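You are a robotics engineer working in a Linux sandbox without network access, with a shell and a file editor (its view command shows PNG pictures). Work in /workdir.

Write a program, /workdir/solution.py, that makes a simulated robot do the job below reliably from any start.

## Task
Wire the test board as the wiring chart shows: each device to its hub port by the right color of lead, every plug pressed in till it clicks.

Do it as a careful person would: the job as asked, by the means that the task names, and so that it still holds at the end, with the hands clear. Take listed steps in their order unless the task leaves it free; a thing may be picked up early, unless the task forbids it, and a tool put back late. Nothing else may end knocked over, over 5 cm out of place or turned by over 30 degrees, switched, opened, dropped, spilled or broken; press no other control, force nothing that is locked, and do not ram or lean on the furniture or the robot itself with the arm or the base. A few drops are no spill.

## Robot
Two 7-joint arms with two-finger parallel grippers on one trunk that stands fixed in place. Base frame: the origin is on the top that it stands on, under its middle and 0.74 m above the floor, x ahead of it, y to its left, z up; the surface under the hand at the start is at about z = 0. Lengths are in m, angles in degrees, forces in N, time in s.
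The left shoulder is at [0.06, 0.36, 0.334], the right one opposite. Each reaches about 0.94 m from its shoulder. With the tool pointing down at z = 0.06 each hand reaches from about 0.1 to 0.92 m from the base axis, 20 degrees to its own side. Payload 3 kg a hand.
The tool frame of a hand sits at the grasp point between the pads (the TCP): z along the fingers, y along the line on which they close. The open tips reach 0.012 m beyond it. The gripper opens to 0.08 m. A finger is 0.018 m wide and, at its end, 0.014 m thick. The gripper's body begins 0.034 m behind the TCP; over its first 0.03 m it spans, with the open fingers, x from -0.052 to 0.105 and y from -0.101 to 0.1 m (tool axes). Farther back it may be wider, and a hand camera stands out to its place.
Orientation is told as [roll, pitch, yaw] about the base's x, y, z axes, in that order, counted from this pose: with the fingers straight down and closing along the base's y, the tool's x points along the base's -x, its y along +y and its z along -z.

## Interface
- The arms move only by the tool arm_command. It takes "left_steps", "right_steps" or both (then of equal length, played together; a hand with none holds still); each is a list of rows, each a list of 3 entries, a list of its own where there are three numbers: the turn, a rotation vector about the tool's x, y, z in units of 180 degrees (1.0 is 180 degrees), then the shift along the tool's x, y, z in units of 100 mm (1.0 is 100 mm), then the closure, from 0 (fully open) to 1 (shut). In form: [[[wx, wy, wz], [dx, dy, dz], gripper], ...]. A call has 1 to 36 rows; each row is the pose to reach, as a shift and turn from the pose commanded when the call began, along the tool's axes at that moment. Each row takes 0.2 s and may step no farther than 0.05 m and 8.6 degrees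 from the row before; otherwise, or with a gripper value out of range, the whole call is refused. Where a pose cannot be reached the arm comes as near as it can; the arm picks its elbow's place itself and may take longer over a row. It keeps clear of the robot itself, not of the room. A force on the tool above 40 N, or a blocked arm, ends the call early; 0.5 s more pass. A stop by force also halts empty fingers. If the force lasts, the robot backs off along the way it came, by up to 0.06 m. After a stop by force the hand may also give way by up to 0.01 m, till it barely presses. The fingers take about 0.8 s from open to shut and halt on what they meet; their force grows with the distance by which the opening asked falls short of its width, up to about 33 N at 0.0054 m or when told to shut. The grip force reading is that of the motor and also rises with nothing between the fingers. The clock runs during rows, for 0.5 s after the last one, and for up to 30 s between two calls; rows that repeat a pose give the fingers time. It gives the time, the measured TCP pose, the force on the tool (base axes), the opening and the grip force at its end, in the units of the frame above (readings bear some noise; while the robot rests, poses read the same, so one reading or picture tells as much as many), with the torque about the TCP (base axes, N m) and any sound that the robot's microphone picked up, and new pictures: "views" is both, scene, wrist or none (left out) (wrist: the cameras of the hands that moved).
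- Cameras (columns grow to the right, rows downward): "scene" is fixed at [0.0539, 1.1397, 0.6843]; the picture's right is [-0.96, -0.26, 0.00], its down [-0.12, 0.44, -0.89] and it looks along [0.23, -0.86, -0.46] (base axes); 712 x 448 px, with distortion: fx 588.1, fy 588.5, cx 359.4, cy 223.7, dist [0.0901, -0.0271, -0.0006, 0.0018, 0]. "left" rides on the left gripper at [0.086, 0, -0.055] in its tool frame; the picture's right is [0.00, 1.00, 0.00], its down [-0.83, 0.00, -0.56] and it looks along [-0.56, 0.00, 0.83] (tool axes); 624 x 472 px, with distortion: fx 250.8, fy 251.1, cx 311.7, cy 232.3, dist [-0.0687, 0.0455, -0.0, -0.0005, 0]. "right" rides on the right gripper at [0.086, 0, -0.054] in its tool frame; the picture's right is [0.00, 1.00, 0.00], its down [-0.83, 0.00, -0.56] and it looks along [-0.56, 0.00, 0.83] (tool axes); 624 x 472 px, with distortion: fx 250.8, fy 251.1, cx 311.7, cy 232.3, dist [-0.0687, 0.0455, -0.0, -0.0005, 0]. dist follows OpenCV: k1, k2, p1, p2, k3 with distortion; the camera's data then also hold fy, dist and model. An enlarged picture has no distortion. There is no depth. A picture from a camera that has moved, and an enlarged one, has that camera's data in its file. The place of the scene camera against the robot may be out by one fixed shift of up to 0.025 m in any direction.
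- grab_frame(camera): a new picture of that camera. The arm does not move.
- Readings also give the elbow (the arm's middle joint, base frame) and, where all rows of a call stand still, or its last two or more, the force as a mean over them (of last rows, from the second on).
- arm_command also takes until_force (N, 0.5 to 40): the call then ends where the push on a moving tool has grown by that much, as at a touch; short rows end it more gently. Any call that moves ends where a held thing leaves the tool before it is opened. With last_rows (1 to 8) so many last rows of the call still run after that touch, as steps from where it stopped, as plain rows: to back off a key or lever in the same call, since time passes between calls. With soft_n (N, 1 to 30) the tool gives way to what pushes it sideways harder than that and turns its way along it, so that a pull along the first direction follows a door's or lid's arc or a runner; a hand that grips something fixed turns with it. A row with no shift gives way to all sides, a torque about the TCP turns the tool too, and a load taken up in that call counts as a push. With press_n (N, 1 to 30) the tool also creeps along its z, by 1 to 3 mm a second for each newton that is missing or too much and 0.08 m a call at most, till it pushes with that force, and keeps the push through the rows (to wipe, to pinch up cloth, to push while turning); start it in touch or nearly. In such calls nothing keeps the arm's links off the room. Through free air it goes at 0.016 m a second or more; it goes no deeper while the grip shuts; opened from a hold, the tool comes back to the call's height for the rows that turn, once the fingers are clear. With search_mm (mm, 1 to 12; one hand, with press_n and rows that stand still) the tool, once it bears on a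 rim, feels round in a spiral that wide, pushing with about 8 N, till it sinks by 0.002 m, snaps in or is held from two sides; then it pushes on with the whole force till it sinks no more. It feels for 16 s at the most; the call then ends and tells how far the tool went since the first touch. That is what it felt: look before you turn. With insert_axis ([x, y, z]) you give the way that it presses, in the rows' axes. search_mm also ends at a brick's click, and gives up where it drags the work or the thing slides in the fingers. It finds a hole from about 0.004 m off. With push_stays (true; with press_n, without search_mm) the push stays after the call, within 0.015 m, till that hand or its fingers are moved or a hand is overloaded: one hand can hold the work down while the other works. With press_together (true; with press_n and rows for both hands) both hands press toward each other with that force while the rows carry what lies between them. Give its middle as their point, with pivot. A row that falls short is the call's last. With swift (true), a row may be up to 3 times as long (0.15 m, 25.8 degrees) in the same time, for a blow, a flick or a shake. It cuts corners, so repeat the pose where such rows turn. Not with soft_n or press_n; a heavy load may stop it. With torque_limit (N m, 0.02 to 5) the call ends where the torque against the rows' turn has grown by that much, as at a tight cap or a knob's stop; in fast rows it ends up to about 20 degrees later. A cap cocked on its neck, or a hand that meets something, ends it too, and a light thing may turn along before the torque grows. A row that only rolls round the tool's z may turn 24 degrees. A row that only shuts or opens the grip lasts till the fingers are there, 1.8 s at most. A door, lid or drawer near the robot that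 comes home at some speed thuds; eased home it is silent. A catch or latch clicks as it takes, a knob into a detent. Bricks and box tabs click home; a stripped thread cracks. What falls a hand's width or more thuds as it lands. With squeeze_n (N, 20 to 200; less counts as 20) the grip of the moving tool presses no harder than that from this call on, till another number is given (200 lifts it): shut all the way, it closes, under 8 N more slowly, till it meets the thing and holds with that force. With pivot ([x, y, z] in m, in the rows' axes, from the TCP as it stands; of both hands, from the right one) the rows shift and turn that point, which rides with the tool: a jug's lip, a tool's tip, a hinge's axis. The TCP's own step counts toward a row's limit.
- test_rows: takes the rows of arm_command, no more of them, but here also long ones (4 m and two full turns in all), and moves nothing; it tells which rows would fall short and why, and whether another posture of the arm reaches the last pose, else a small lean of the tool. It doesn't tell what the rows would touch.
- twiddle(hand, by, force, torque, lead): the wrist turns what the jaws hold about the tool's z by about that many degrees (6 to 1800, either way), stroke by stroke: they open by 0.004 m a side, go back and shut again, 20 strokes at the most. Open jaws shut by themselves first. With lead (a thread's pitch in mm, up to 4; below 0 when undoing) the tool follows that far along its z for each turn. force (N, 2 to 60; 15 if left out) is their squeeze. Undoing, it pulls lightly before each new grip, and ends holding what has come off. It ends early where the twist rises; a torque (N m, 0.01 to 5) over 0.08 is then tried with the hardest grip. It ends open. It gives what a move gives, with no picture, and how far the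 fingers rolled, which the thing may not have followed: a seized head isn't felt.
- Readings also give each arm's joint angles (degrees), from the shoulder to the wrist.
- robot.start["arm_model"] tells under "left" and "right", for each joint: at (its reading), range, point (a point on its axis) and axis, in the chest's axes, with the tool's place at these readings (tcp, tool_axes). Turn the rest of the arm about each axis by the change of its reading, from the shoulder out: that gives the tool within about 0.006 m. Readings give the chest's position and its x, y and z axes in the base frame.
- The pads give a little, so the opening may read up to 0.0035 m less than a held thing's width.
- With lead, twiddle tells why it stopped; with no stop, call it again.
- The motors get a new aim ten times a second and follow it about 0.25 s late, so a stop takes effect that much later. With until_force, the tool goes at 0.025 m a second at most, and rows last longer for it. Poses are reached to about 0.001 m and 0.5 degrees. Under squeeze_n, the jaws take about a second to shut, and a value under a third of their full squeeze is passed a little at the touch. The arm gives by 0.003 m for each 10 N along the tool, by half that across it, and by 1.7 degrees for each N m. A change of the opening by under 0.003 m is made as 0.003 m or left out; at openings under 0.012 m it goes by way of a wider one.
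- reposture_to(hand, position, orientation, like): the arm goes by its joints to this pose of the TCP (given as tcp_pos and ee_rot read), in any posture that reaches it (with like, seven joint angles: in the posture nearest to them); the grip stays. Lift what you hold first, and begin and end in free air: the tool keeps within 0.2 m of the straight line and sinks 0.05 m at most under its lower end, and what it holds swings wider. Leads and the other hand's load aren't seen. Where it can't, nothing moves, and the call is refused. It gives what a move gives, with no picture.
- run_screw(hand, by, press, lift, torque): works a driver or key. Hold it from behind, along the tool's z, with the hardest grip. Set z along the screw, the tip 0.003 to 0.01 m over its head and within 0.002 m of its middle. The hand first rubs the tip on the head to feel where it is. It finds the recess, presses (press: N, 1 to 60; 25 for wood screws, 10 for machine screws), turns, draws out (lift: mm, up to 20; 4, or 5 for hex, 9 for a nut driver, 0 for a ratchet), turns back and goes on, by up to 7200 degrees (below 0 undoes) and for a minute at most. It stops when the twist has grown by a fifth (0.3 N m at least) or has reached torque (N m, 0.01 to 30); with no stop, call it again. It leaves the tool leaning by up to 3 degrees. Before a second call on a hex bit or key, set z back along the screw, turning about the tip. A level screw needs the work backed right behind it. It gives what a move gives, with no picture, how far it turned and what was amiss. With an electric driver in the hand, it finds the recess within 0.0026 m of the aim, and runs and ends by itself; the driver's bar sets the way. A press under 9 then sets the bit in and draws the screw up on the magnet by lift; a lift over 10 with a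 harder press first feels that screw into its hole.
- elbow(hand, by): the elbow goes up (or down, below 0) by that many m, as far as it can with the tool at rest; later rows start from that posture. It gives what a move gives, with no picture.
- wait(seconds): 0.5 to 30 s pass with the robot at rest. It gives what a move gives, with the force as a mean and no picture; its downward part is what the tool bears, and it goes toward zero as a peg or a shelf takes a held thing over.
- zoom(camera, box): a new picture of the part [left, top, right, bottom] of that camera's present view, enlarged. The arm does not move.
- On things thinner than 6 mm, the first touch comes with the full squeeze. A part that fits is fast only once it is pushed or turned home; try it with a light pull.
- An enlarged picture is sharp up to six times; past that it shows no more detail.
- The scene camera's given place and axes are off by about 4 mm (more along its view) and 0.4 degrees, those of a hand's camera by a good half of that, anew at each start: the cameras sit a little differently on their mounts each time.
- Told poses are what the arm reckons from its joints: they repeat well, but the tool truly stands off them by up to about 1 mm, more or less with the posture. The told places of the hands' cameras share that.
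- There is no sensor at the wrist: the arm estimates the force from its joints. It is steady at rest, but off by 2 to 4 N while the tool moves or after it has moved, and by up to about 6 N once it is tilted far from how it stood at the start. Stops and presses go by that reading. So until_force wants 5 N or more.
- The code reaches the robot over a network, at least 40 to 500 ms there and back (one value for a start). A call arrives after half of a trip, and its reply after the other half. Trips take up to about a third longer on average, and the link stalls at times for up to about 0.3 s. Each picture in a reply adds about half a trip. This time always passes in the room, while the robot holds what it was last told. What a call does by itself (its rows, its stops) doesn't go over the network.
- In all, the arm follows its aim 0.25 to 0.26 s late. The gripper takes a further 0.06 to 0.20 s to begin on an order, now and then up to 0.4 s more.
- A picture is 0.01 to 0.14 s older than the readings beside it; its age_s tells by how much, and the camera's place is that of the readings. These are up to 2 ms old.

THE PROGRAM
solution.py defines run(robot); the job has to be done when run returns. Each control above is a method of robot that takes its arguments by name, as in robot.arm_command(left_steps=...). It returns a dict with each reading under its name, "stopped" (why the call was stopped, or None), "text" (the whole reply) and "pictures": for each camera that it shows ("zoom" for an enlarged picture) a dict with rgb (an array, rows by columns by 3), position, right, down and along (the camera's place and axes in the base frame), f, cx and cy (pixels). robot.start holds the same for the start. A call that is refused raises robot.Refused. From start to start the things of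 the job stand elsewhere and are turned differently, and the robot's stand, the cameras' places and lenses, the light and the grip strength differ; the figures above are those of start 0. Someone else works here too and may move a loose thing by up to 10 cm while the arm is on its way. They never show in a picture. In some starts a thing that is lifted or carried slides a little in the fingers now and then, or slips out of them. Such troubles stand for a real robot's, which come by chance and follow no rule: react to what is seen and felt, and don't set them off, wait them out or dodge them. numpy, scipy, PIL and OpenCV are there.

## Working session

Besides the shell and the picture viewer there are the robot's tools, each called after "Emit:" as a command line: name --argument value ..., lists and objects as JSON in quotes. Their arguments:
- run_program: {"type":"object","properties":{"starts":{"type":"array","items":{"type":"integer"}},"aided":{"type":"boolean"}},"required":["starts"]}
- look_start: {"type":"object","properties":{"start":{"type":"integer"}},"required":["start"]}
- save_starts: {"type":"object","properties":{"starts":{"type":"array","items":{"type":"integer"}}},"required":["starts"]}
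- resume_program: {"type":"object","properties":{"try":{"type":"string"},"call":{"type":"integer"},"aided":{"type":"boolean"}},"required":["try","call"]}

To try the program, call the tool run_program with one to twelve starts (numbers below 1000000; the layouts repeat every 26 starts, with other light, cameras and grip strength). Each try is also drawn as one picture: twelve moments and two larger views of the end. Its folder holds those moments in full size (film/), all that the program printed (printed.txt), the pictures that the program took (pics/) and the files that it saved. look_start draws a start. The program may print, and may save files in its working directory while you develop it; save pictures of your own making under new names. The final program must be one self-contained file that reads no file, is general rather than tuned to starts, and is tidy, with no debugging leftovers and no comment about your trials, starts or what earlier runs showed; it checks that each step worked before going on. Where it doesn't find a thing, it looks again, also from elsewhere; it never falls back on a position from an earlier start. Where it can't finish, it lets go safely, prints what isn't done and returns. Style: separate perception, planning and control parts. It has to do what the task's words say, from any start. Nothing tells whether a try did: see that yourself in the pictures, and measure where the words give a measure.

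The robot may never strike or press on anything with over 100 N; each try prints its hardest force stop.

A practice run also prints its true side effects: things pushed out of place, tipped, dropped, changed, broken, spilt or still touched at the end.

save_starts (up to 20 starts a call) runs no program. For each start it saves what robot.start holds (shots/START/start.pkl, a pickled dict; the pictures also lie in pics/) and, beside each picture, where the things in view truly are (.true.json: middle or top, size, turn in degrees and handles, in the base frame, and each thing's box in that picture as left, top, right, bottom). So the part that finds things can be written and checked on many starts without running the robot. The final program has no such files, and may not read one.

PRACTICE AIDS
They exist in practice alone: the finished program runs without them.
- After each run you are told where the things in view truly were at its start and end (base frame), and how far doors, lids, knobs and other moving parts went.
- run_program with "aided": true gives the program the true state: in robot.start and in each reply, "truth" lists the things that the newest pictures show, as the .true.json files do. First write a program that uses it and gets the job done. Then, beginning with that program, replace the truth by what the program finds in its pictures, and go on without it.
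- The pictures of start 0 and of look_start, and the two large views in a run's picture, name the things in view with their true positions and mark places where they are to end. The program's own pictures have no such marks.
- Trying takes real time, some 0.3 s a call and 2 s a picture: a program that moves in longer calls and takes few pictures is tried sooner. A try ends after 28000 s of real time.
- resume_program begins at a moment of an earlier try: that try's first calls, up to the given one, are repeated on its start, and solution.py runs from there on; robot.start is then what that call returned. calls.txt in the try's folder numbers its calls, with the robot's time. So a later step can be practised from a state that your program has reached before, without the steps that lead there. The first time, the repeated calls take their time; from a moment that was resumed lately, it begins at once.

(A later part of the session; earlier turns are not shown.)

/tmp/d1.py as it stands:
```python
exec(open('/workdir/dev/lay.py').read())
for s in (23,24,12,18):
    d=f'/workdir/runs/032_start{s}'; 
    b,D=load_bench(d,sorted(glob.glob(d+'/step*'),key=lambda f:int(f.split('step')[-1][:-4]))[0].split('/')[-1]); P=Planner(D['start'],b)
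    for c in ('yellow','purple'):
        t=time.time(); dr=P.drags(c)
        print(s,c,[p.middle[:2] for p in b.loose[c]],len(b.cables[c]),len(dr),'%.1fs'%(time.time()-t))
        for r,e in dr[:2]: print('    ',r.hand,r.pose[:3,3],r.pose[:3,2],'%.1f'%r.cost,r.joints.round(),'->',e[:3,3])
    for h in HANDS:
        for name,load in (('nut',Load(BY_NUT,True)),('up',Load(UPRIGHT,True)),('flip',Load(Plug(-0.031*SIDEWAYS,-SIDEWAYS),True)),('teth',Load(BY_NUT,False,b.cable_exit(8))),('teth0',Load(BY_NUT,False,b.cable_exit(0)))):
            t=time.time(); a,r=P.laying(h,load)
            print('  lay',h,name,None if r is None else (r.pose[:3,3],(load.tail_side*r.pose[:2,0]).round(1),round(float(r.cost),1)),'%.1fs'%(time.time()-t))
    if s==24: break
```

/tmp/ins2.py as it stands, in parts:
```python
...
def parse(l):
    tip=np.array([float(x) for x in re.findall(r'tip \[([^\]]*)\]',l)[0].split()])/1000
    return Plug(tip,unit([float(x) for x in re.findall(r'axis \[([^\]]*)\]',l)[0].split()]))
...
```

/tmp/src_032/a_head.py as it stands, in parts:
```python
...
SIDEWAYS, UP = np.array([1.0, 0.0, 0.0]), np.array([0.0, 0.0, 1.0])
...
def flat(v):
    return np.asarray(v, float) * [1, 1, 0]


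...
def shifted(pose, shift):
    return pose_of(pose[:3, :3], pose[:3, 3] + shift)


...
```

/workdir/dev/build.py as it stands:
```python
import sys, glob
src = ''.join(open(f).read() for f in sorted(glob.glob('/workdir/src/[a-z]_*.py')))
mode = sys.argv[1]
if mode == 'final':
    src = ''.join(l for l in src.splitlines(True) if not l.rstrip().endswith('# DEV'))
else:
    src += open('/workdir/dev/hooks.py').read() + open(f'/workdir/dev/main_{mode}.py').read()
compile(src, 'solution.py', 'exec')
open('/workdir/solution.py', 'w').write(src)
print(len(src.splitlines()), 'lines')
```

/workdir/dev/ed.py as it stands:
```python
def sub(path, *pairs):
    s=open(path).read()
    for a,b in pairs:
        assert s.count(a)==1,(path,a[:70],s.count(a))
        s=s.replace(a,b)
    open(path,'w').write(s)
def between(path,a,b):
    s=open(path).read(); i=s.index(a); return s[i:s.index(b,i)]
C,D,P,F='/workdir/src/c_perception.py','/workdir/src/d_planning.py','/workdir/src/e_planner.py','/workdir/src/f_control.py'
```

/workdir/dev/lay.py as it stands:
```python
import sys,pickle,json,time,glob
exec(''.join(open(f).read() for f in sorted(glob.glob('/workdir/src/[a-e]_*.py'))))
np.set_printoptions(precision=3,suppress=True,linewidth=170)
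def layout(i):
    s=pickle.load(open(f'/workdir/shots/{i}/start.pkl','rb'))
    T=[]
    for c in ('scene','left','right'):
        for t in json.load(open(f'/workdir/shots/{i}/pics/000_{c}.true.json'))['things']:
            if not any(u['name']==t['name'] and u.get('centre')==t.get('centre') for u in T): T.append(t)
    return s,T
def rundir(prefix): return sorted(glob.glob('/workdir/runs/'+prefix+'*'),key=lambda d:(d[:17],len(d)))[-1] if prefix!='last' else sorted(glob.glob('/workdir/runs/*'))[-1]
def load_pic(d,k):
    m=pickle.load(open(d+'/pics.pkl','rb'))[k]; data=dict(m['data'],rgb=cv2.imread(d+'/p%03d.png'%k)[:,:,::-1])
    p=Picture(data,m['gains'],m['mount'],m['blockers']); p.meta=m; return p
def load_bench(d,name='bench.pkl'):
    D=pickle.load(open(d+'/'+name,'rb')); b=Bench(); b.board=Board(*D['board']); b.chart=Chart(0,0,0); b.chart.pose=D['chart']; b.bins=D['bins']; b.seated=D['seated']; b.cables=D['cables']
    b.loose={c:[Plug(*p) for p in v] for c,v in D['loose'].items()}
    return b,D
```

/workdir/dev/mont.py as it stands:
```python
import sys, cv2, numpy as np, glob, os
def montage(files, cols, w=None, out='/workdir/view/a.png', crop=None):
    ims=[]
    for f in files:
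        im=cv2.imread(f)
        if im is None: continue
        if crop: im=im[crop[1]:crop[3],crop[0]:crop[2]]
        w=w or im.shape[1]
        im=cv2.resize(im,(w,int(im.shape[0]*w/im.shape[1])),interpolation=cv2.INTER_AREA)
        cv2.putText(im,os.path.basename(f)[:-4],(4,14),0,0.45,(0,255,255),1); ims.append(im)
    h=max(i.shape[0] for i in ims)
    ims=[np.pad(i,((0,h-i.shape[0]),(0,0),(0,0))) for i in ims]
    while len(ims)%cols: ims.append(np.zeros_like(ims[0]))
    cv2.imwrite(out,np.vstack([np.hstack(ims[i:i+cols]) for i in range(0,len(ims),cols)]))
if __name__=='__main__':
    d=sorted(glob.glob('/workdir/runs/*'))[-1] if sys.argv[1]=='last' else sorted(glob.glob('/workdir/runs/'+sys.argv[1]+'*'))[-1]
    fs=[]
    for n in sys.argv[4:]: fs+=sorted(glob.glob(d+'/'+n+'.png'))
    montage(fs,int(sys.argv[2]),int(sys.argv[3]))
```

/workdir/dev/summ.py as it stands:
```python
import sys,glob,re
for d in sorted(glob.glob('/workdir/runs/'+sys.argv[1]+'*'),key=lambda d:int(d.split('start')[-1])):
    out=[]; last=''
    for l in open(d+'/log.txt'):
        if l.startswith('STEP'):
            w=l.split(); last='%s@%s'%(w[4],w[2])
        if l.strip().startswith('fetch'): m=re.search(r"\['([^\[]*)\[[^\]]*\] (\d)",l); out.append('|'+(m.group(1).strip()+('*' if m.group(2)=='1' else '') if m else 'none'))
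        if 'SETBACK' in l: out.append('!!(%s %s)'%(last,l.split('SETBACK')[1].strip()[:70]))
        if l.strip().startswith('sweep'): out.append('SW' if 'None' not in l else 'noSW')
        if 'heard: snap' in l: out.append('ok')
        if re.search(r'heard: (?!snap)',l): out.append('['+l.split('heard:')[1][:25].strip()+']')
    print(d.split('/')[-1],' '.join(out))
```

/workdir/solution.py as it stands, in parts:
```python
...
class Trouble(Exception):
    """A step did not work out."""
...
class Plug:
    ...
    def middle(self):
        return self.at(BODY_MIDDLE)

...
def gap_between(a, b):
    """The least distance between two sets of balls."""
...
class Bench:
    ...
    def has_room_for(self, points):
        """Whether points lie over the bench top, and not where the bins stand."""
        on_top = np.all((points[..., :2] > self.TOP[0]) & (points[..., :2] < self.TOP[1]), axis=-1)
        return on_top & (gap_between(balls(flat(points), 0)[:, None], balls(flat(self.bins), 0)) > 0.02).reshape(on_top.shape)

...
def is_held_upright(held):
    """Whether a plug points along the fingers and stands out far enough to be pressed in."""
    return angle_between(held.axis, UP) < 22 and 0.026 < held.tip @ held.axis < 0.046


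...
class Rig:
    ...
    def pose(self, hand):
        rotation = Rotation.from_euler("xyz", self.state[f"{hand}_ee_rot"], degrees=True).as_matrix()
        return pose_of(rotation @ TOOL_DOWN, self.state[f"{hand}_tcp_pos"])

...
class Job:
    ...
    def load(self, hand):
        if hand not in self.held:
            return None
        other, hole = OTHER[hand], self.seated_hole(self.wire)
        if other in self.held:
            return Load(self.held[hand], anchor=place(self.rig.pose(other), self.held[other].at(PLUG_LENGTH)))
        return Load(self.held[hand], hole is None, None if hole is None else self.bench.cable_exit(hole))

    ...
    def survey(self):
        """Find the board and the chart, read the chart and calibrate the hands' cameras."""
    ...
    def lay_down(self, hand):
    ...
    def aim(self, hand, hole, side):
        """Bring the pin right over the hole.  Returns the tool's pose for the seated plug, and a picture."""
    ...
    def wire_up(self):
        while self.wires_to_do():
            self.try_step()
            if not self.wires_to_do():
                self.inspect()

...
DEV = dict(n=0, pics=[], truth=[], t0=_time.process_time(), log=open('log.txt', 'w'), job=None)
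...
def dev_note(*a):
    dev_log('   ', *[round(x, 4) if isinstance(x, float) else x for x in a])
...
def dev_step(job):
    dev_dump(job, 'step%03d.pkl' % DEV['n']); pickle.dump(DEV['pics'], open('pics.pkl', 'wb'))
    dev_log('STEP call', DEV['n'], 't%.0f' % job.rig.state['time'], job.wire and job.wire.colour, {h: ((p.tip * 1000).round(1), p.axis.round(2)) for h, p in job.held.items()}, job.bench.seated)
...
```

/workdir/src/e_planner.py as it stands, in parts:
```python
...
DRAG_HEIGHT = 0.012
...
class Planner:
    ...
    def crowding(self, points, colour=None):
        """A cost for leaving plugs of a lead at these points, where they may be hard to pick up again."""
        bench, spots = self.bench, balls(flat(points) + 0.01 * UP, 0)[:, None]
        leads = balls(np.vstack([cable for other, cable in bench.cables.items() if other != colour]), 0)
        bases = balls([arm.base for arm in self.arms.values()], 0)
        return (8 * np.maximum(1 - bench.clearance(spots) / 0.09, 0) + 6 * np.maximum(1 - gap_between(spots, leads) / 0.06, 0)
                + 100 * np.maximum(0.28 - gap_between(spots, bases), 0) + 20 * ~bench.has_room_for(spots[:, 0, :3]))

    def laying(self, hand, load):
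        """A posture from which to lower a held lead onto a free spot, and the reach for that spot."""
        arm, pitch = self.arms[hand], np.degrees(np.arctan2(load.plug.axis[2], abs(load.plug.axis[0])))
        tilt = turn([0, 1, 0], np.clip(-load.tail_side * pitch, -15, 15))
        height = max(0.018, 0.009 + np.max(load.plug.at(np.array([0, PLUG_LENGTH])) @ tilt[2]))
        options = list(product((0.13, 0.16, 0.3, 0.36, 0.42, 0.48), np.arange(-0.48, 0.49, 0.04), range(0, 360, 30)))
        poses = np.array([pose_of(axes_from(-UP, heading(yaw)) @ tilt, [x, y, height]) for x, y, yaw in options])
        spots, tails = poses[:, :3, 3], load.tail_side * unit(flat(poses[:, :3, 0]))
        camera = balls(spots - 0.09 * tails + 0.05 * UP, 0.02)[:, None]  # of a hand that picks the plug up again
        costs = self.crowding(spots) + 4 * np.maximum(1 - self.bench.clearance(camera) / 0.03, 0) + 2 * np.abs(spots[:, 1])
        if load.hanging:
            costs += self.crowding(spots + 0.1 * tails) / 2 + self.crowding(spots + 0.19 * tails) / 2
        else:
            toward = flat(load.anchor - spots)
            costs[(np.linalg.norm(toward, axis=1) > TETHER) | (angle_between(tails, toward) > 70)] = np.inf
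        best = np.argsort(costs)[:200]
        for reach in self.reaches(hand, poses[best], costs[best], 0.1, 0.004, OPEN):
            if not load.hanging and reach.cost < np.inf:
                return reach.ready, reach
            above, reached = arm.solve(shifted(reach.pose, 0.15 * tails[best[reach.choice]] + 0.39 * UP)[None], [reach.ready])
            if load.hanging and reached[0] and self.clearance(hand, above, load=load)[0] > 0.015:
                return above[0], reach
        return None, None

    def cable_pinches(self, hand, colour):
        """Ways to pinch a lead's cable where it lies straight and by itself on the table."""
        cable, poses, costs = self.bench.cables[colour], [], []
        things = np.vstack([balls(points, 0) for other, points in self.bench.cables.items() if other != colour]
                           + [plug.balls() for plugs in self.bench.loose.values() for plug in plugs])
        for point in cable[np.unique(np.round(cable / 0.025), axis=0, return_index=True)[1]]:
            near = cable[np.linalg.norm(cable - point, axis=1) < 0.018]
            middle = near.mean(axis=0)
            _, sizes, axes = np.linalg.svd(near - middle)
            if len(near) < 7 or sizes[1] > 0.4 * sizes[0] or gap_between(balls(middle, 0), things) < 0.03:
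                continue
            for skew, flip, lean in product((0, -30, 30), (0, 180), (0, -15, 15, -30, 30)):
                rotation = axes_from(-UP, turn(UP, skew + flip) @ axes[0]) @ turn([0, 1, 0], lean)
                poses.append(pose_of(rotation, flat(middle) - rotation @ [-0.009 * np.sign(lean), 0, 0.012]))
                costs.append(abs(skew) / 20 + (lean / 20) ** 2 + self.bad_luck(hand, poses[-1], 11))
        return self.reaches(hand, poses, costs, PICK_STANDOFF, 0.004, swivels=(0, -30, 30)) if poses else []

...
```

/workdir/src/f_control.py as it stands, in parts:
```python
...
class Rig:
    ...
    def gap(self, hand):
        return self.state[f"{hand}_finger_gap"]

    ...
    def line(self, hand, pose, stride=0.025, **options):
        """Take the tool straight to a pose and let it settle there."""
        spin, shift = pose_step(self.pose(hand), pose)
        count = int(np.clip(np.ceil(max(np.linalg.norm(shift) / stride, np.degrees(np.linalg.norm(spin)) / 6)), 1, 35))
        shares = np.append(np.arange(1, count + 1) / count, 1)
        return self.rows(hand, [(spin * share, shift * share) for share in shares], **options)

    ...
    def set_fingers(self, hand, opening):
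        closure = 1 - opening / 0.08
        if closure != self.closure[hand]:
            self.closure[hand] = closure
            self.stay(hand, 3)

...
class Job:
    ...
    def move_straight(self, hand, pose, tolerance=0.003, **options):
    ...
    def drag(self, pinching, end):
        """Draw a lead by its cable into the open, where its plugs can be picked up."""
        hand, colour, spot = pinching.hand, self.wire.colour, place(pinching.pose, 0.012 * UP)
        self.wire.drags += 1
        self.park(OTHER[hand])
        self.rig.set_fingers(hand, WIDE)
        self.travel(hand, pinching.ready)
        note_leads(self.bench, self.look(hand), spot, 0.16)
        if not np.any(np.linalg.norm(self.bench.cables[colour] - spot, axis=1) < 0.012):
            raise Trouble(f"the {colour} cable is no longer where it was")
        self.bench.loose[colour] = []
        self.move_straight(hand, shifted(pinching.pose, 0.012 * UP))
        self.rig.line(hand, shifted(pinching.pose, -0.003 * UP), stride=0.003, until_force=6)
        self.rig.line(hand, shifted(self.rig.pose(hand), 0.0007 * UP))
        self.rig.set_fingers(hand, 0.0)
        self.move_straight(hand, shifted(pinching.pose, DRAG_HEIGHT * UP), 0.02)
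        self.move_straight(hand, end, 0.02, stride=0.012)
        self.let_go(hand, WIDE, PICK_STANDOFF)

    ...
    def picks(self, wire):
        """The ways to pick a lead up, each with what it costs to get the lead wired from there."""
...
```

```bash
cd /workdir && cat > /tmp/e4.py <<'EOF'
exec(open('/workdir/dev/ed.py').read())
sub(P,('''                + 100 * np.maximum(0.28 - gap_between(spots, bases), 0) + 20 * ~bench.has_room_for(spots[:, 0, :3]))''',
'''                + 100 * np.maximum(0.28 - gap_between(spots, bases), 0) + 20 * ~bench.has_room_for(spots[:, 0, :3])
                + 150 * np.maximum(np.abs(spots[:, 0, :2]).max(axis=1) - 0.52, 0))'''))
EOF
python3 /tmp/e4.py; python3 /tmp/d1.py | grep -v lay
cat > dev/main_x.py <<'EOF'
def dev_main(job):
    DEV['start'] = job.rig.robot.start
    job.survey()
    allw = job.wires
    yellow = next(w for w in allw if w.colour == 'yellow')
    if min([c for c, _ in job.picks(yellow)] + [99]) > 14:
        job.wires = [yellow]; job.wire_up(); raise Trouble('end')
    y = job.bench.board.middle[1]; pick = int(job.rig.robot.start['right_tcp_pos'][0] * 1e4) % 5
    job.wires = [allw[pick]]
    dev_note('SCENARIO', job.wires[0].colour)
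    advance = job.advance; todo = ['nut', 'upright', 'fail', 'tether']
    def tricky():
        if len(job.held) == 1 and todo:
            (hand, held), = job.held.items()
            hanging = job.load(hand).hanging
            if todo[0] == 'nut' or todo[0] == 'upright' and is_held_upright(held) or todo[0] == 'tether' and not hanging:
                dev_step(job); dev_note('FORCED lay down', todo.pop(0)); return job.lay_down(hand)
        return advance()
    insert = job.insert
    def failing(insertion, hole):
        if todo and todo[0] == 'fail':
            todo.pop(0); job.aim(insertion.hand, hole, insertion.pose[:3, 0]); raise Trouble('FORCED failure')
        return insert(insertion, hole)
    job.advance, job.insert = tricky, failing
    job.wire_up()
    raise Trouble('end')
EOF
python3 dev/build.py x && python3 -c "import ast;ast.parse(open('/workdir/solution.py').read())"
```

```text
23 yellow [array([ 0.22 , -0.369]), array([ 0.17, -0.37])] 237 68 1.3s
     right [ 0.211 -0.516  0.015] [-0.497 -0.057 -0.866] 8.3 [-75.  16.  30. 165. -58.  37.   8.] -> [ 0.436 -0.599  0.027]
     right [ 0.189 -0.518  0.015] [-0.464  0.186 -0.866] 7.2 [-83.  16.  30. 166. -43.  35.  12.] -> [ 0.415 -0.6    0.027]
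23 purple [array([0.468, 0.184]), array([0.511, 0.209])] 172 55 1.8s
     right [0.438 0.237 0.012] [ 0.  0. -1.] 0.0 [ 58.  54.   0.  85.   0.  41. -64.] -> [0.417 0.356 0.024]
     right [0.44  0.234 0.012] [ 0.  0. -1.] 0.0 [ 57.  54.   0.  86.   0.  41. -66.] -> [0.419 0.352 0.024]
24 yellow [array([ 0.164, -0.415]), array([ 0.209, -0.393])] 477 20 0.9s
     right [ 0.225 -0.534  0.015] [-0.422  0.269 -0.866] 4.6 [-81.  19.  30. 160. -31.  37.  13.] -> [ 0.45  -0.452  0.027]
     right [ 0.225 -0.534  0.015] [-0.422  0.269 -0.866] 4.7 [-45.  15.   0. 162. -11.  33.  -1.] -> [ 0.45  -0.452  0.027]
24 purple [array([0.461, 0.168]), array([0.511, 0.167])] 195 26 2.0s
     right [0.462 0.264 0.012] [ 0.  0. -1.] 0.0 [ 57.  61.   0.  72.   0.  48. -23.] -> [0.522 0.16  0.024]
     right [0.462 0.264 0.012] [ 0.  0. -1.] 0.0 [ 57.  61.   0.  72.   0.  48. -23.] -> [0.522 0.16  0.024]
2165 lines
```

Emit:
run_program --starts '[23,24,1,5,12,18]' --aided true

```text
start 23: the program ran to its end; ended at 297 s after 172 calls; force stops 0; side effects: none; picture: runs/033_start23/film.png
truly, at the start (base frame, m): red lead middle [0.328, 0.32, 0.004]; red plug middle [0.314, 0.221, 0.008], turned -174.0 degrees; red plug middle [0.363, 0.226, 0.008], turned -174.0 degrees; yellow lead middle [0.198, -0.461, 0.004]; yellow plug middle [0.172, -0.365, 0.008], turned 1.0 degrees; yellow plug middle [0.221, -0.364, 0.008], turned -179.0 degrees; blue lead middle [0.451, -0.463, 0.004]; blue plug middle [0.452, -0.363, 0.008], turned 164.0 degrees; blue plug middle [0.501, -0.376, 0.008], turned -15.0 degrees; green plug middle [0.176, 0.092, 0.008], turned 36.0 degrees; purple lead middle [0.446, 0.277, 0.004]; purple plug middle [0.471, 0.18, 0.008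], turned 29.0 degrees; purple plug middle [0.515, 0.205, 0.008], turned -151.0 degrees; parts carton middle [0.687, 0.45, 0.032], turned -85.0 degrees; parts bin middle [0.675, 0.45, 0.038], turned -87.0 degrees; wiring chart middle [0.57, -0.096, 0.133], turned -80.0 degrees
truly, at the end (base frame, m): red lead middle [0.328, 0.32, 0.004]; red plug middle [0.314, 0.221, 0.008], turned -174.0 degrees; red plug middle [0.363, 0.226, 0.008], turned -174.0 degrees; yellow lead middle [0.317, -0.094, 0.084]; yellow plug middle [0.331, -0.021, 0.05], turned 35.0 degrees; yellow plug middle [0.26, -0.117, 0.051], turned 122.0 degrees; blue lead middle [0.451, -0.463, 0.004]; blue plug middle [0.452, -0.363, 0.008], turned 165.0 degrees; blue plug middle [0.501, -0.376, 0.008], turned -15.0 degrees; green lead middle [0.099, 0.156, 0.004]; green plug middle [0.135, 0.063, 0.008], turned -145.0 degrees; green plug middle [0.176, 0.092, 0.008], turned 36.0 degrees; purple lead middle [0.446, 0.277, 0.004]; purple plug middle [0.471, 0.18, 0.008], turned 29.0 degrees; purple plug middle [0.515, 0.205, 0.008], turned -151.0 degrees
Stopped: end
Done: yellow lead from device 2 to port 4.
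calls 172 pics 31 cpu 24 seated 2

start 24: the program ran to its end; ended at 359 s after 193 calls; force stops 1, the hardest at 40 N; side effects: none; picture: runs/033_start24/film.png
truly, at the start (base frame, m): red lead middle [0.362, 0.275, 0.004]; red plug middle [0.347, 0.176, 0.008], turned -175.0 degrees; red plug middle [0.396, 0.181, 0.008], turned -175.0 degrees; yellow lead middle [0.229, -0.486, 0.004]; yellow plug middle [0.163, -0.411, 0.008], turned 27.0 degrees; yellow plug middle [0.208, -0.388, 0.008], turned -154.0 degrees; blue lead middle [0.379, -0.482, 0.004]; blue plug middle [0.386, -0.383, 0.008], turned 160.0 degrees; blue plug middle [0.433, -0.398, 0.008], turned -18.0 degrees; green lead middle [0.25, 0.239, 0.004]; green plug middle [0.211, 0.148, 0.008], turned -37.0 degrees; purple lead middle [0.491, 0.261, 0.004]; purple plug middle [0.464, 0.165, 0.008], turned -1.0 degrees; purple plug middle [0.514, 0.163, 0.008], turned 179.0 degrees; wiring chart middle [0.612, -0.174, 0.133], turned -84.0 degrees; parts carton middle [0.687, 0.45, 0.032], turned -85.0 degrees
truly, at the end (base frame, m): red lead middle [0.362, 0.275, 0.004]; red plug middle [0.347, 0.176, 0.008], turned -175.0 degrees; red plug middle [0.396, 0.181, 0.008], turned -175.0 degrees; yellow lead middle [0.278, -0.065, 0.078]; yellow plug middle [0.26, -0.117, 0.05], turned 121.0 degrees; yellow plug middle [0.332, -0.02, 0.05], turned 23.0 degrees; blue lead middle [0.385, -0.479, 0.004]; blue plug middle [0.401, -0.379, 0.008], turned 162.0 degrees; blue plug middle [0.434, -0.397, 0.008], turned -17.0 degrees; green lead middle [0.25, 0.239, 0.004]; green plug middle [0.171, 0.178, 0.008], turned 142.0 degrees; green plug middle [0.211, 0.148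, 0.008], turned -37.0 degrees; purple lead middle [0.491, 0.261, 0.004]; purple plug middle [0.464, 0.165, 0.008], turned -1.0 degrees; purple plug middle [0.514, 0.163, 0.008], turned 179.0 degrees
Stopped: end
Done: yellow lead from device 2 to port 4.
calls 193 pics 35 cpu 42 seated 2

start 1: the program ran to its end; ended at 531 s after 316 calls; force stops 0; side effects: none; picture: runs/033_start1/film.png
truly, at the start (base frame, m): red lead middle [0.352, 0.412, 0.004]; red plug middle [0.344, 0.312, 0.008], turned -171.0 degrees; red plug middle [0.393, 0.321, 0.008], turned -171.0 degrees; yellow lead middle [0.306, -0.359, 0.004]; yellow plug middle [0.278, -0.263, 0.008], turned 2.0 degrees; yellow plug middle [0.327, -0.261, 0.008], turned -178.0 degrees; blue lead middle [0.483, -0.372, 0.004]; blue plug middle [0.419, -0.296, 0.008], turned -156.0 degrees; blue plug middle [0.464, -0.274, 0.008], turned 26.0 degrees; green lead middle [0.263, 0.338, 0.004]; green plug middle [0.225, 0.246, 0.008], turned -37.0 degrees; purple lead middle [0.44, 0.397, 0.004]; purple plug middle [0.457, 0.298, 0.008], turned 24.0 degrees; purple plug middle [0.502, 0.319, 0.008], turned -156.0 degrees; wiring chart middle [0.653, 0.041, 0.133], turned -87.0 degrees; parts carton middle [0.687, 0.55, 0.032], turned -85.0 degrees
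truly, at the end (base frame, m): red lead middle [0.352, 0.412, 0.004]; red plug middle [0.344, 0.312, 0.008], turned -171.0 degrees; red plug middle [0.393, 0.321, 0.008], turned -171.0 degrees; yellow lead middle [0.306, -0.359, 0.004]; yellow plug middle [0.278, -0.263, 0.008], turned 2.0 degrees; yellow plug middle [0.327, -0.261, 0.008], turned -178.0 degrees; blue lead middle [0.483, -0.372, 0.004]; blue plug middle [0.419, -0.296, 0.008], turned -156.0 degrees; blue plug middle [0.464, -0.274, 0.008], turned 26.0 degrees; green lead middle [0.277, -0.048, 0.115]; green plug middle [0.331, -0.08, 0.05], turned 29.0 degrees; green plug middle [0.26, -0.08, 0.05], turned 166.0 degrees; purple lead middle [0.44, 0.397, 0.004]; purple plug middle [0.457, 0.298, 0.008], turned 24.0 degrees; purple plug middle [0.502, 0.319, 0.008], turned -156.0 degrees
Setback: FORCED failure
Stopped: end
Done: green lead from device 4 to port 6.
calls 316 pics 55 cpu 70 seated 2

start 5: the program ran to its end; ended at 616 s after 315 calls; force stops 0; side effects: none; picture: runs/033_start5/film.png
truly, at the start (base frame, m): red lead middle [0.377, 0.368, 0.004]; red plug middle [0.321, 0.285, 0.008], turned 160.0 degrees; red plug middle [0.367, 0.268, 0.008], turned -16.0 degrees; yellow lead middle [0.283, -0.4, 0.004]; yellow plug middle [0.277, -0.3, 0.008], turned -11.0 degrees; yellow plug middle [0.326, -0.31, 0.008], turned 169.0 degrees; blue lead middle [0.454, -0.404, 0.004]; blue plug middle [0.389, -0.328, 0.008], turned -155.0 degrees; blue plug middle [0.434, -0.306, 0.008], turned 27.0 degrees; green lead middle [0.209, 0.395, 0.004]; green plug middle [0.168, 0.305, 0.008], turned 170.0 degrees; green plug middle [0.217, 0.296, 0.008], turned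 -10.0 degrees; purple lead middle [0.409, 0.341, 0.005]; purple plug middle [0.433, 0.243, 0.007], turned 29.0 degrees; purple plug middle [0.476, 0.268, 0.007], turned 27.0 degrees; wiring chart middle [0.644, 0.071, 0.133], turned -88.0 degrees
truly, at the end (base frame, m): red lead middle [0.377, 0.368, 0.004]; red plug middle [0.321, 0.285, 0.008], turned 160.0 degrees; red plug middle [0.367, 0.268, 0.008], turned -16.0 degrees; yellow lead middle [0.283, -0.4, 0.004]; yellow plug middle [0.277, -0.3, 0.008], turned -11.0 degrees; yellow plug middle [0.326, -0.31, 0.008], turned 169.0 degrees; blue lead middle [0.454, -0.404, 0.004]; blue plug middle [0.389, -0.328, 0.008], turned -155.0 degrees; blue plug middle [0.434, -0.306, 0.008], turned 27.0 degrees; green lead middle [0.282, -0.044, 0.118]; green plug middle [0.332, -0.08, 0.05], turned 16.0 degrees; green plug middle [0.261, -0.08, 0.051], turned -164.0 degrees; purple lead middle [0.409, 0.341, 0.005]; purple plug middle [0.433, 0.243, 0.007], turned 29.0 degrees; purple plug middle [0.476, 0.268, 0.007], turned 27.0 degrees
Setback: the green plug cannot be made out in the right hand
Setback: FORCED failure
Stopped: end
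Done: green lead from device 4 to port 6.
calls 314 pics 51 cpu 66 seated 2

start 12: the program ran to its end; ended at 548 s after 325 calls; force stops 0; side effects: none; picture: runs/033_start12/film.png
truly, at the start (base frame, m): red lead middle [0.39, 0.404, 0.004]; red plug middle [0.343, 0.315, 0.008], turned 166.0 degrees; red plug middle [0.392, 0.304, 0.008], turned 167.0 degrees; yellow lead middle [0.234, -0.414, 0.004]; yellow plug middle [0.245, -0.315, 0.008], turned -21.0 degrees; yellow plug middle [0.292, -0.333, 0.008], turned 159.0 degrees; blue lead middle [0.371, -0.369, 0.004]; blue plug middle [0.353, -0.271, 0.008], turned 175.0 degrees; blue plug middle [0.403, -0.274, 0.008], turned -4.0 degrees; green lead middle [0.214, 0.288, 0.004]; green plug middle [0.144, 0.217, 0.008], turned 150.0 degrees; green plug middle [0.187, 0.192, 0.008], turned -30.0 degrees; purple lead middle [0.484, 0.302, 0.004]; purple plug middle [0.504, 0.204, 0.008], turned 26.0 degrees; purple plug middle [0.549, 0.226, 0.008], turned -154.0 degrees; wiring chart middle [0.56, -0.062, 0.133], turned -83.0 degrees
truly, at the end (base frame, m): red lead middle [0.389, 0.404, 0.004]; red plug middle [0.343, 0.315, 0.008], turned 166.0 degrees; red plug middle [0.392, 0.304, 0.008], turned -13.0 degrees; yellow lead middle [0.234, -0.414, 0.004]; yellow plug middle [0.245, -0.315, 0.008], turned -21.0 degrees; yellow plug middle [0.292, -0.333, 0.008], turned 159.0 degrees; blue lead middle [0.372, -0.372, 0.004]; blue plug middle [0.351, -0.277, 0.008], turned -8.0 degrees; blue plug middle [0.403, -0.274, 0.008], turned -179.0 degrees; green lead middle [0.273, -0.066, 0.075]; green plug middle [0.26, -0.08, 0.05], turned 45.0 degrees; green plug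 middle [0.332, -0.079, 0.05], turned -167.0 degrees; purple lead middle [0.484, 0.302, 0.004]; purple plug middle [0.504, 0.204, 0.008], turned 26.0 degrees; purple plug middle [0.549, 0.226, 0.008], turned -153.0 degrees
Setback: FORCED failure
Stopped: end
Done: green lead from device 4 to port 6.
calls 325 pics 55 cpu 66 seated 2

start 18: the program ran to its end; ended at 657 s after 342 calls; force stops 0; side effects: none; picture: runs/033_start18/film.png
truly, at the start (base frame, m): red lead middle [0.368, 0.259, 0.004]; red plug middle [0.33, 0.166, 0.008], turned 172.0 degrees; red plug middle [0.379, 0.16, 0.008], turned 172.0 degrees; yellow lead middle [0.252, -0.471, 0.004]; yellow plug middle [0.265, -0.372, 0.008], turned -22.0 degrees; yellow plug middle [0.311, -0.39, 0.008], turned 158.0 degrees; blue lead middle [0.396, -0.465, 0.004]; blue plug middle [0.413, -0.366, 0.008], turned 155.0 degrees; blue plug middle [0.459, -0.386, 0.008], turned -24.0 degrees; green lead middle [0.195, 0.253, 0.004]; purple lead middle [0.446, 0.306, 0.004]; purple plug middle [0.427, 0.208, 0.008], turned 4.0 degrees; purple plug middle [0.477, 0.211, 0.008], turned -176.0 degrees; wiring chart middle [0.627, -0.102, 0.133], turned -92.0 degrees; parts carton middle [0.687, 0.45, 0.032], turned -85.0 degrees; parts bin middle [0.675, 0.45, 0.038], turned -87.0 degrees
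truly, at the end (base frame, m): red lead middle [0.368, 0.259, 0.004]; red plug middle [0.33, 0.166, 0.008], turned 172.0 degrees; red plug middle [0.379, 0.16, 0.008], turned 172.0 degrees; yellow lead middle [0.254, -0.052, 0.083]; yellow plug middle [0.26, -0.116, 0.051], turned 29.0 degrees; yellow plug middle [0.331, -0.02, 0.05], turned -149.0 degrees; blue lead middle [0.396, -0.465, 0.004]; blue plug middle [0.413, -0.366, 0.008], turned 155.0 degrees; blue plug middle [0.459, -0.386, 0.008], turned -24.0 degrees; green lead middle [0.195, 0.253, 0.004]; green plug middle [0.129, 0.179, 0.008], turned 153.0 degrees; green plug middle [0.174, 0.156, 0.008], turned -27.0 degrees; purple lead middle [0.446, 0.306, 0.004]; purple plug middle [0.427, 0.208, 0.008], turned 4.0 degrees; purple plug middle [0.477, 0.211, 0.008], turned -176.0 degrees
Setback: FORCED failure
Stopped: end
Done: yellow lead from device 2 to port 4.
calls 342 pics 55 cpu 69 seated 2
```

```bash
cd /workdir; python3 dev/summ.py 033; grep -n -B4 -A6 "stopped in\|force above" runs/033_start24/log.txt | grep -v pic | cut -c1-250 | head -40; grep -n -B6 "cannot be made out" runs/033_start5/log.txt | cut -c1-220
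```

```text
033_start1 |5.1 green right |2.9 green right |1.9 green right !!(green@175 FORCED failure) ok |-13.2 green right ok !!(green@298 end)
033_start5 |5.8 green right |1.7 green right |5.6 green right !!(green@129 the green plug cannot be made out in the right hand) !!(green@180 FORCED failure) ok |-13.5 green right ok !!(green@297 end)
033_start12 |0.6 green right |1.7 green right |0.6 green right !!(green@180 FORCED failure) ok |-10.5 green right ok !!(green@307 end)
033_start18 |9.8 yellow left* |9.2 yellow left* |2.3 yellow right !!(yellow@200 FORCED failure) ok |-14.2 yellow right ok !!(yellow@322 end)
033_start23 |14.0 yellow right |7.0 yellow right ok ok !!(yellow@154 end)
033_start24 |14.0 yellow right |9.5 yellow left* ok ok !!(yellow@175 end)
44-47 t79 rep r [0.2822, -0.5505, 0.231] [-24, -24, -22, 156, 2, 69, 0] F [2.0, 0.4, -1.0] gap 0.0365   
45-48 t80 rep r [0.286, -0.5379, 0.119] [-15, -3, -28, 157, 10, 54, 12] F [1.1, 0.1, 0.8] gap 0.0365   
47-51 t84 arm r [0.2576, -0.4844, 0.0267] [-13, 13, -20, 163, 32, 37, -3] F [1.6, -0.3, -0.3] gap 0.0365   
48:52 t86 arm r [0.2586, -0.4849, 0.0152] [-14, 16, -19, 162, 35, 35, -5] F [1.4, -0.3, 0.2] gap 0.0361 {'until_force': 6} stopped in row 6 (right hand): the force on the tool passed  stops so far: 1, the hardest at 40 N stopped in row 6 (right hand)
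49-53 t87 arm r [0.2586, -0.485, 0.0162] [-14, 16, -19, 162, 35, 35, -5] F [2.1, 0.3, -1.0] gap 0.0365   stops so far: 1, the hardest at 40 N
50-54 t89 arm r [0.2585, -0.485, 0.0161] [-14, 16, -19, 162, 35, 35, -5] F [2.1, 0.3, -1.0] gap 0.0023   stops so far: 1, the hardest at 40 N
51-55 t90 arm r [0.2584, -0.4847, 0.0267] [-13, 13, -21, 163, 32, 36, -2] F [1.4, -0.3, -0.4] gap 0.0023   stops so far: 1, the hardest at 40 N
52-56 t94 arm r [0.4278, -0.423, 0.0271] [-5, 22, -10, 143, 38, 44, 13] F [0.3, -0.2, 0.6] gap 0.0023   stops so far: 1, the hardest at 40 N
53-57 t96 arm r [0.4277, -0.4231, 0.027] [-5, 22, -10, 143, 38, 44, 13] F [0.4, 0.0, 0.2] gap 0.0365   stops so far: 1, the hardest at 40 N
54-58 t97 arm r [0.4542, -0.477, 0.1309] [-7, 11, -16, 137, 25, 59, 21] F [0.7, -0.4, -0.4] gap 0.0365   stops so far: 1, the hardest at 40 N
--
143-    held left yellow m0.93 tip [-0.9 -0.4 36. ] axis [-0.069  0.005  0.998] err [-1.6  1.5  0.5] tilt 4/0.4
144-    cable 0 None
145-150 t271 arm l [0.2608, -0.1172, 0.0745] [67, 23, 0, 131, 3, 30, 20] F [-0.3, -0.2, 0.1] gap 0.0141 {'until_force': 15}  stops so far: 1, the hardest at 40 N
146:151 t272 arm l [0.261, -0.117, 0.0698] [66, 23, 1, 131, 3, 30, 19] F [-0.8, 0.5, -0.3] gap 0.0141 {'until_force': 6} stopped in row 4 (left hand): the force on the tool changed  stops so far: 1, the hardest at 40 N stopped in row 4 (left hand): t
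147-    touch 0.0106
148:152 t282 arm l [0.2595, -0.1174, 0.0597] [68, 25, -1, 130, 0, 29, 22] F [-0.8, 1.5, 0.9] gap 0.0141 {'press_n': 15, 'search_mm': 5} stopped in row 3 (left hand): it sank and bears again, or is the left tool went since the first touch: [-0.0017, -
149-    searched 0.0005 [ 0.0006 -0.001  -0.0005]
150-153 t284 arm l [0.2597, -0.1179, 0.0615] [68, 25, -1, 130, 0, 29, 22] F [-0.9, 1.2, -0.2] gap 0.0239   stops so far: 1, the hardest at 40 N
151-154 t285 arm l [0.2618, -0.1237, 0.1613] [67, 12, 0, 129, 0, 42, 23] F [-1.0, -0.1, -0.3] gap 0.0239   stops so far: 1, the hardest at 40 N
152-STEP call 154 t285 yellow {'right': (array([11.,  0.,  2.]), array([ 1.,  0., -0.]))} {3: 'yellow'}
153-155 t287 arm l [0.2617, -0.1245, 0.1613] [67, 13, 0, 129, 0, 42, 23] F [-1.3, 0.7, -1.4] gap 0.0357   stops so far: 1, the hardest at 40 N
154-156 t289 rep l [0.3465, 0.2094, 0.353] [27, -41, 0, 152, 1, 70, 4] F [-1.0, 0.0, -0.1] gap 0.0357   stops so far: 1, the hardest at 40 N
--
179-    held left yellow m0.85 tip [-1.5  0.1 35.4] axis [-0.086  0.004  0.996] err [0.5 1.2 0.4] tilt 2/0.5
180-    cable 0 None
181-183 t341 arm l [0.3303, -0.0221, 0.0737] [54, 17, 1, 142, -13, 23, -68] F [-0.8, 1.6, 0.5] gap 0.0141 {'until_force': 15}  stops so far: 1, the hardest at 40 N
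182:184 t343 arm l [0.3306, -0.0215, 0.0654] [54, 18, 1, 142, -14, 22, -68] F [-1.0, 1.0, 1.5] gap 0.0137 {'until_force': 6} stopped in row 5 (left hand): the force on the tool changed  stops so far: 1, the hardest at 40 N stopped in row 5 (left hand
183-    touch 0.0068
184-185 t345 arm l [0.3309, -0.0211, 0.0595] [53, 19, 1, 142, -14, 21, -68] F [-3.0, 6.6, 16.7] gap 0.0137   heard: snap stops so far: 1, the hardest at 40 N
185-    pressed 0.0009 [-3.0, 6.6, 16.7] snap
186-186 t347 arm l [0.3308, -0.0211, 0.0599] [53, 19, 1, 142, -14, 21, -68] F [-0.8, -0.4, 1.1] gap 0.0239   stops so far: 1, the hardest at 40 N
187-187 t348 arm l [0.3249, -0.028, 0.1524] [52, 5, 5, 142, -9, 34, -71] F [-1.6, 0.8, 0.3] gap 0.0239   stops so far: 1, the hardest at 40 N
188-188 t352 rep l [0.3291, 0.0092, 0.3995] [47, -16, 2, 124, 7, 80, 21] F [-0.5, 0.0, 0.5] gap 0.0239   stops so far: 1, the hardest at 40 N
154-155 t286 arm r [0.4742, -0.0298, 0.0132] [36, 32, 2, 129, -3, 19, 83] F [-0.8, -0.9, 1.5] gap 0.0475 {'until_force': 9}  
155-156 t288 arm r [0.4741, -0.0299, 0.0131] [36, 32, 2, 129, -3, 19, 82] F [-0.7, -0.6, 1.4] gap 0.0139   
156-157 t289 arm r [0.4741, -0.0301, 0.0256] [36, 30, 2, 129, -3, 20, 82] F [-0.3, -0.6, 0.2] gap 0.0139   
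157-158 t291 arm r [0.4738, -0.0294, 0.0831] [36, 22, 2, 131, -2, 27, 82] F [-0.6, -0.1, 0.3] gap 0.0139   
158-    pic 27 right call 160
159-    held right green m0.49 tip [11.5 -0.   3.2] axis [ 0.999  0.01  -0.046] err [-2.3  2.5  1.5] tilt 89/92.8
160:    SETBACK the green plug cannot be made out in the right hand
```

```bash
cd /workdir && grep -n "until_force': 6" runs/033_start23/log.txt | head -1 | cut -c1-250; python3 - <<'EOF'
import sys; sys.path.insert(0,'/workdir/dev')
from mont import montage
montage(['/workdir/runs/033_start5/p027.png','/workdir/runs/033_start5/p025.png'],2,624)
EOF
grep -h "FORCED lay\|hanging\|held" runs/033_start12/log.txt | cut -c1-150
```

```text
48:52 t85 arm r [0.2112, -0.517, 0.0155] [-60, 14, 17, 166, -55, 34, 4] F [1.0, 0.8, 0.8] gap 0.0359 {'until_force': 6} stopped in row 6 (right hand): the force on the tool changed stopped in row 6 (right hand): the force on the tool changed by as mu
    held right green m0.75 tip [10.5  0.5  6.4] axis [0.998 0.006 0.063] err [-0.5  1.3  0.8] tilt 90/86.3
    FORCED lay down nut
    held right green m0.77 tip [11.3 -0.1  5.4] axis [ 0.987 -0.006 -0.161] err [0.7 0.1 1.1] tilt 89/88.2
    held right green m0.75 tip [12.1  0.   4.7] axis [ 0.981 -0.005 -0.195] err [-0.9 -0.9  0.5] tilt 60/60.0
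    held left green m0.87 tip [-0.7  0.7 35.4] axis [-0.032 -0.004  0.999] err [-1.  -1.   1.1] tilt 60/58.5
    FORCED lay down upright
    held right green m0.78 tip [11.3  0.4  6.4] axis [ 0.997 -0.005 -0.078] err [0.6 2.2 0.8] tilt 85/83.4
    held right green m0.68 tip [13.8  0.   3.7] axis [ 0.981  0.003 -0.194] err [-0.9 -0.6 -0.6] tilt 52/51.9
    held left green m0.87 tip [ 1.   0.9 35.3] axis [-0.021 -0.     1.   ] err [-0.6 -0.7  1.2] tilt 52/50.4
    hanging green m0.95 tip [  7.5 -26.5   9.9] axis [ 0.983  0.184 -0.   ] err [ 0.1 -0.1 -0.7] tilt 11/10.6
    hanging green m0.96 tip [  6.7 -21.5   3.2] axis [0.98  0.198 0.   ] err [ 0.4 -1.2  0.1] tilt 11/11.4
    hanging green m0.95 tip [  6.9 -22.    3.8] axis [0.98  0.199 0.   ] err [-0.4 -2.4 -0.1] tilt 11/11.5
    held left green m0.94 tip [ 0.9  0.5 35.1] axis [-0.018 -0.     1.   ] err [-0.4  1.2  0.9] tilt 7/0.1
    hanging green m0.96 tip [ -6.2 -25.9  25.3] axis [0.853 0.151 0.5  ] err [-0.5  1.7 -0.6] tilt 30/31.5
    hanging green m0.96 tip [ -6.2 -25.8  25.3] axis [0.853 0.152 0.5  ] err [-0.5  1.7 -0.6] tilt 30/31.5
    hanging green m0.96 tip [ -6.2 -25.9  25.3] axis [0.853 0.151 0.5  ] err [-0.5  1.7 -0.6] tilt 30/31.5
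    held left green m0.94 tip [ 1.1  0.5 35.3] axis [-0.016 -0.002  1.   ] err [-0.1  1.4  0.8] tilt 7/0.2
    FORCED lay down tether
    held right green m0.80 tip [11.7  0.3 10.3] axis [ 0.999  0.001 -0.052] err [ 1.9  1.7 -2.2] tilt 86/93.3
    held right green m0.78 tip [16.   1.1  8.4] axis [ 1.     0.018 -0.021] err [-1.3 -0.9  0.3] tilt 60/64.1
    held left green m0.83 tip [-1.2  0.8 38.8] axis [-0.071 -0.011  0.997] err [-1.  -0.6  0.9] tilt 59/60.6
    held left green m0.88 tip [-1.3 -0.4 38.6] axis [-0.071 -0.015  0.997] err [ 0.3  0.2 -0.6] tilt 1/0.3
```

View /workdir/view/a.png

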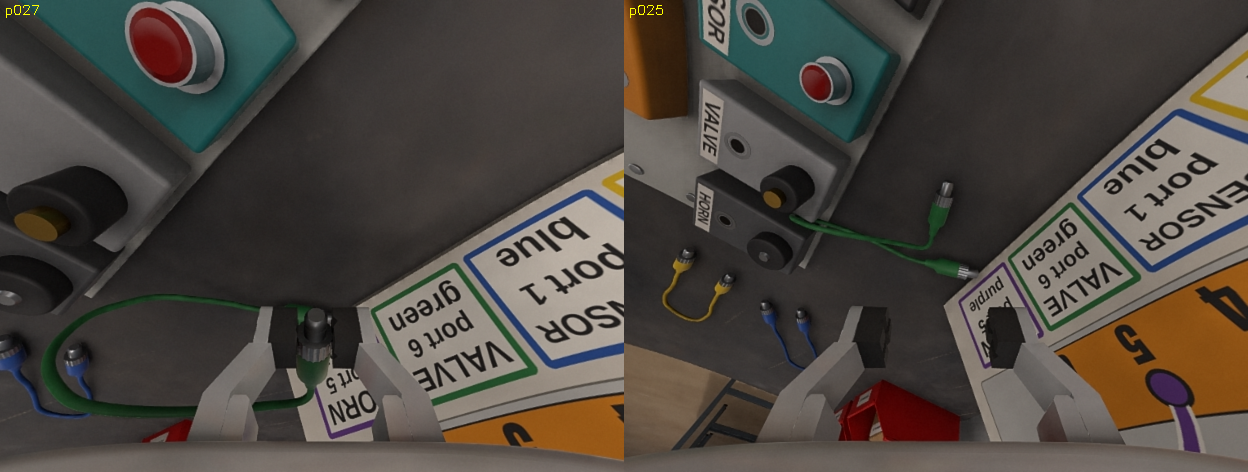

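```bash
cd /workdir && cat > /tmp/e5.py <<'EOF'
exec(open('/workdir/dev/ed.py').read())
sub(P,('''            costs += self.crowding(spots + 0.1 * tails) / 2 + self.crowding(spots + 0.19 * tails) / 2
''','''            for behind, aside in ((0.1, -0.08), (0.1, 0.0), (0.1, 0.08), (0.19, 0.0)):
                costs += self.crowding(spots + behind * tails + aside * np.cross(UP, tails)) / 3
'''),
('''flat(middle) - rotation @ [-0.009 * np.sign(lean), 0, 0.012]))''','''flat(middle) + 0.001 * UP - rotation @ [-0.009 * np.sign(lean), 0, 0.012]))'''))
sub(F,('''        self.move_straight(hand, shifted(pinching.pose, 0.012 * UP))
        self.rig.line(hand, shifted(pinching.pose, -0.003 * UP), stride=0.003, until_force=6)
        self.rig.line(hand, shifted(self.rig.pose(hand), 0.0007 * UP))
        self.rig.set_fingers(hand, 0.0)
''','''        self.move_straight(hand, shifted(pinching.pose, DRAG_HEIGHT * UP))
        self.move_straight(hand, pinching.pose, stride=0.0015, until_force=6)
        self.rig.set_fingers(hand, 0.0)
        if self.rig.gap(hand) < 0.001:
            raise Trouble(f"the {hand} hand missed the {colour} cable")
'''))
EOF
python3 /tmp/e5.py; python3 /tmp/d1.py | grep  lay | head -8;  python3 dev/build.py full
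```

```text
  lay left nut (array([0.42 , 0.48 , 0.018]), array([-0., -1.]), 8.1) 0.3s
  lay left up (array([0.36 , 0.48 , 0.043]), array([ 0.8, -0.5]), 6.5) 0.3s
  lay left flip (array([0.42 , 0.48 , 0.018]), array([-0., -1.]), 8.1) 0.3s
  lay left teth (array([ 0.16 , -0.16 ,  0.018]), array([ 1., -0.]), 9.1) 0.2s
  lay left teth0 (array([0.36 , 0.16 , 0.018]), array([-0., -1.]), 6.7) 0.2s
  lay right nut (array([0.3  , 0.2  , 0.018]), array([ 1., -0.]), 6.3) 0.3s
  lay right up (array([0.3  , 0.2  , 0.043]), array([ 1., -0.]), 6.3) 0.3s
  lay right flip (array([0.3  , 0.2  , 0.018]), array([1., 0.]), 6.3) 0.3s
2143 lines
```

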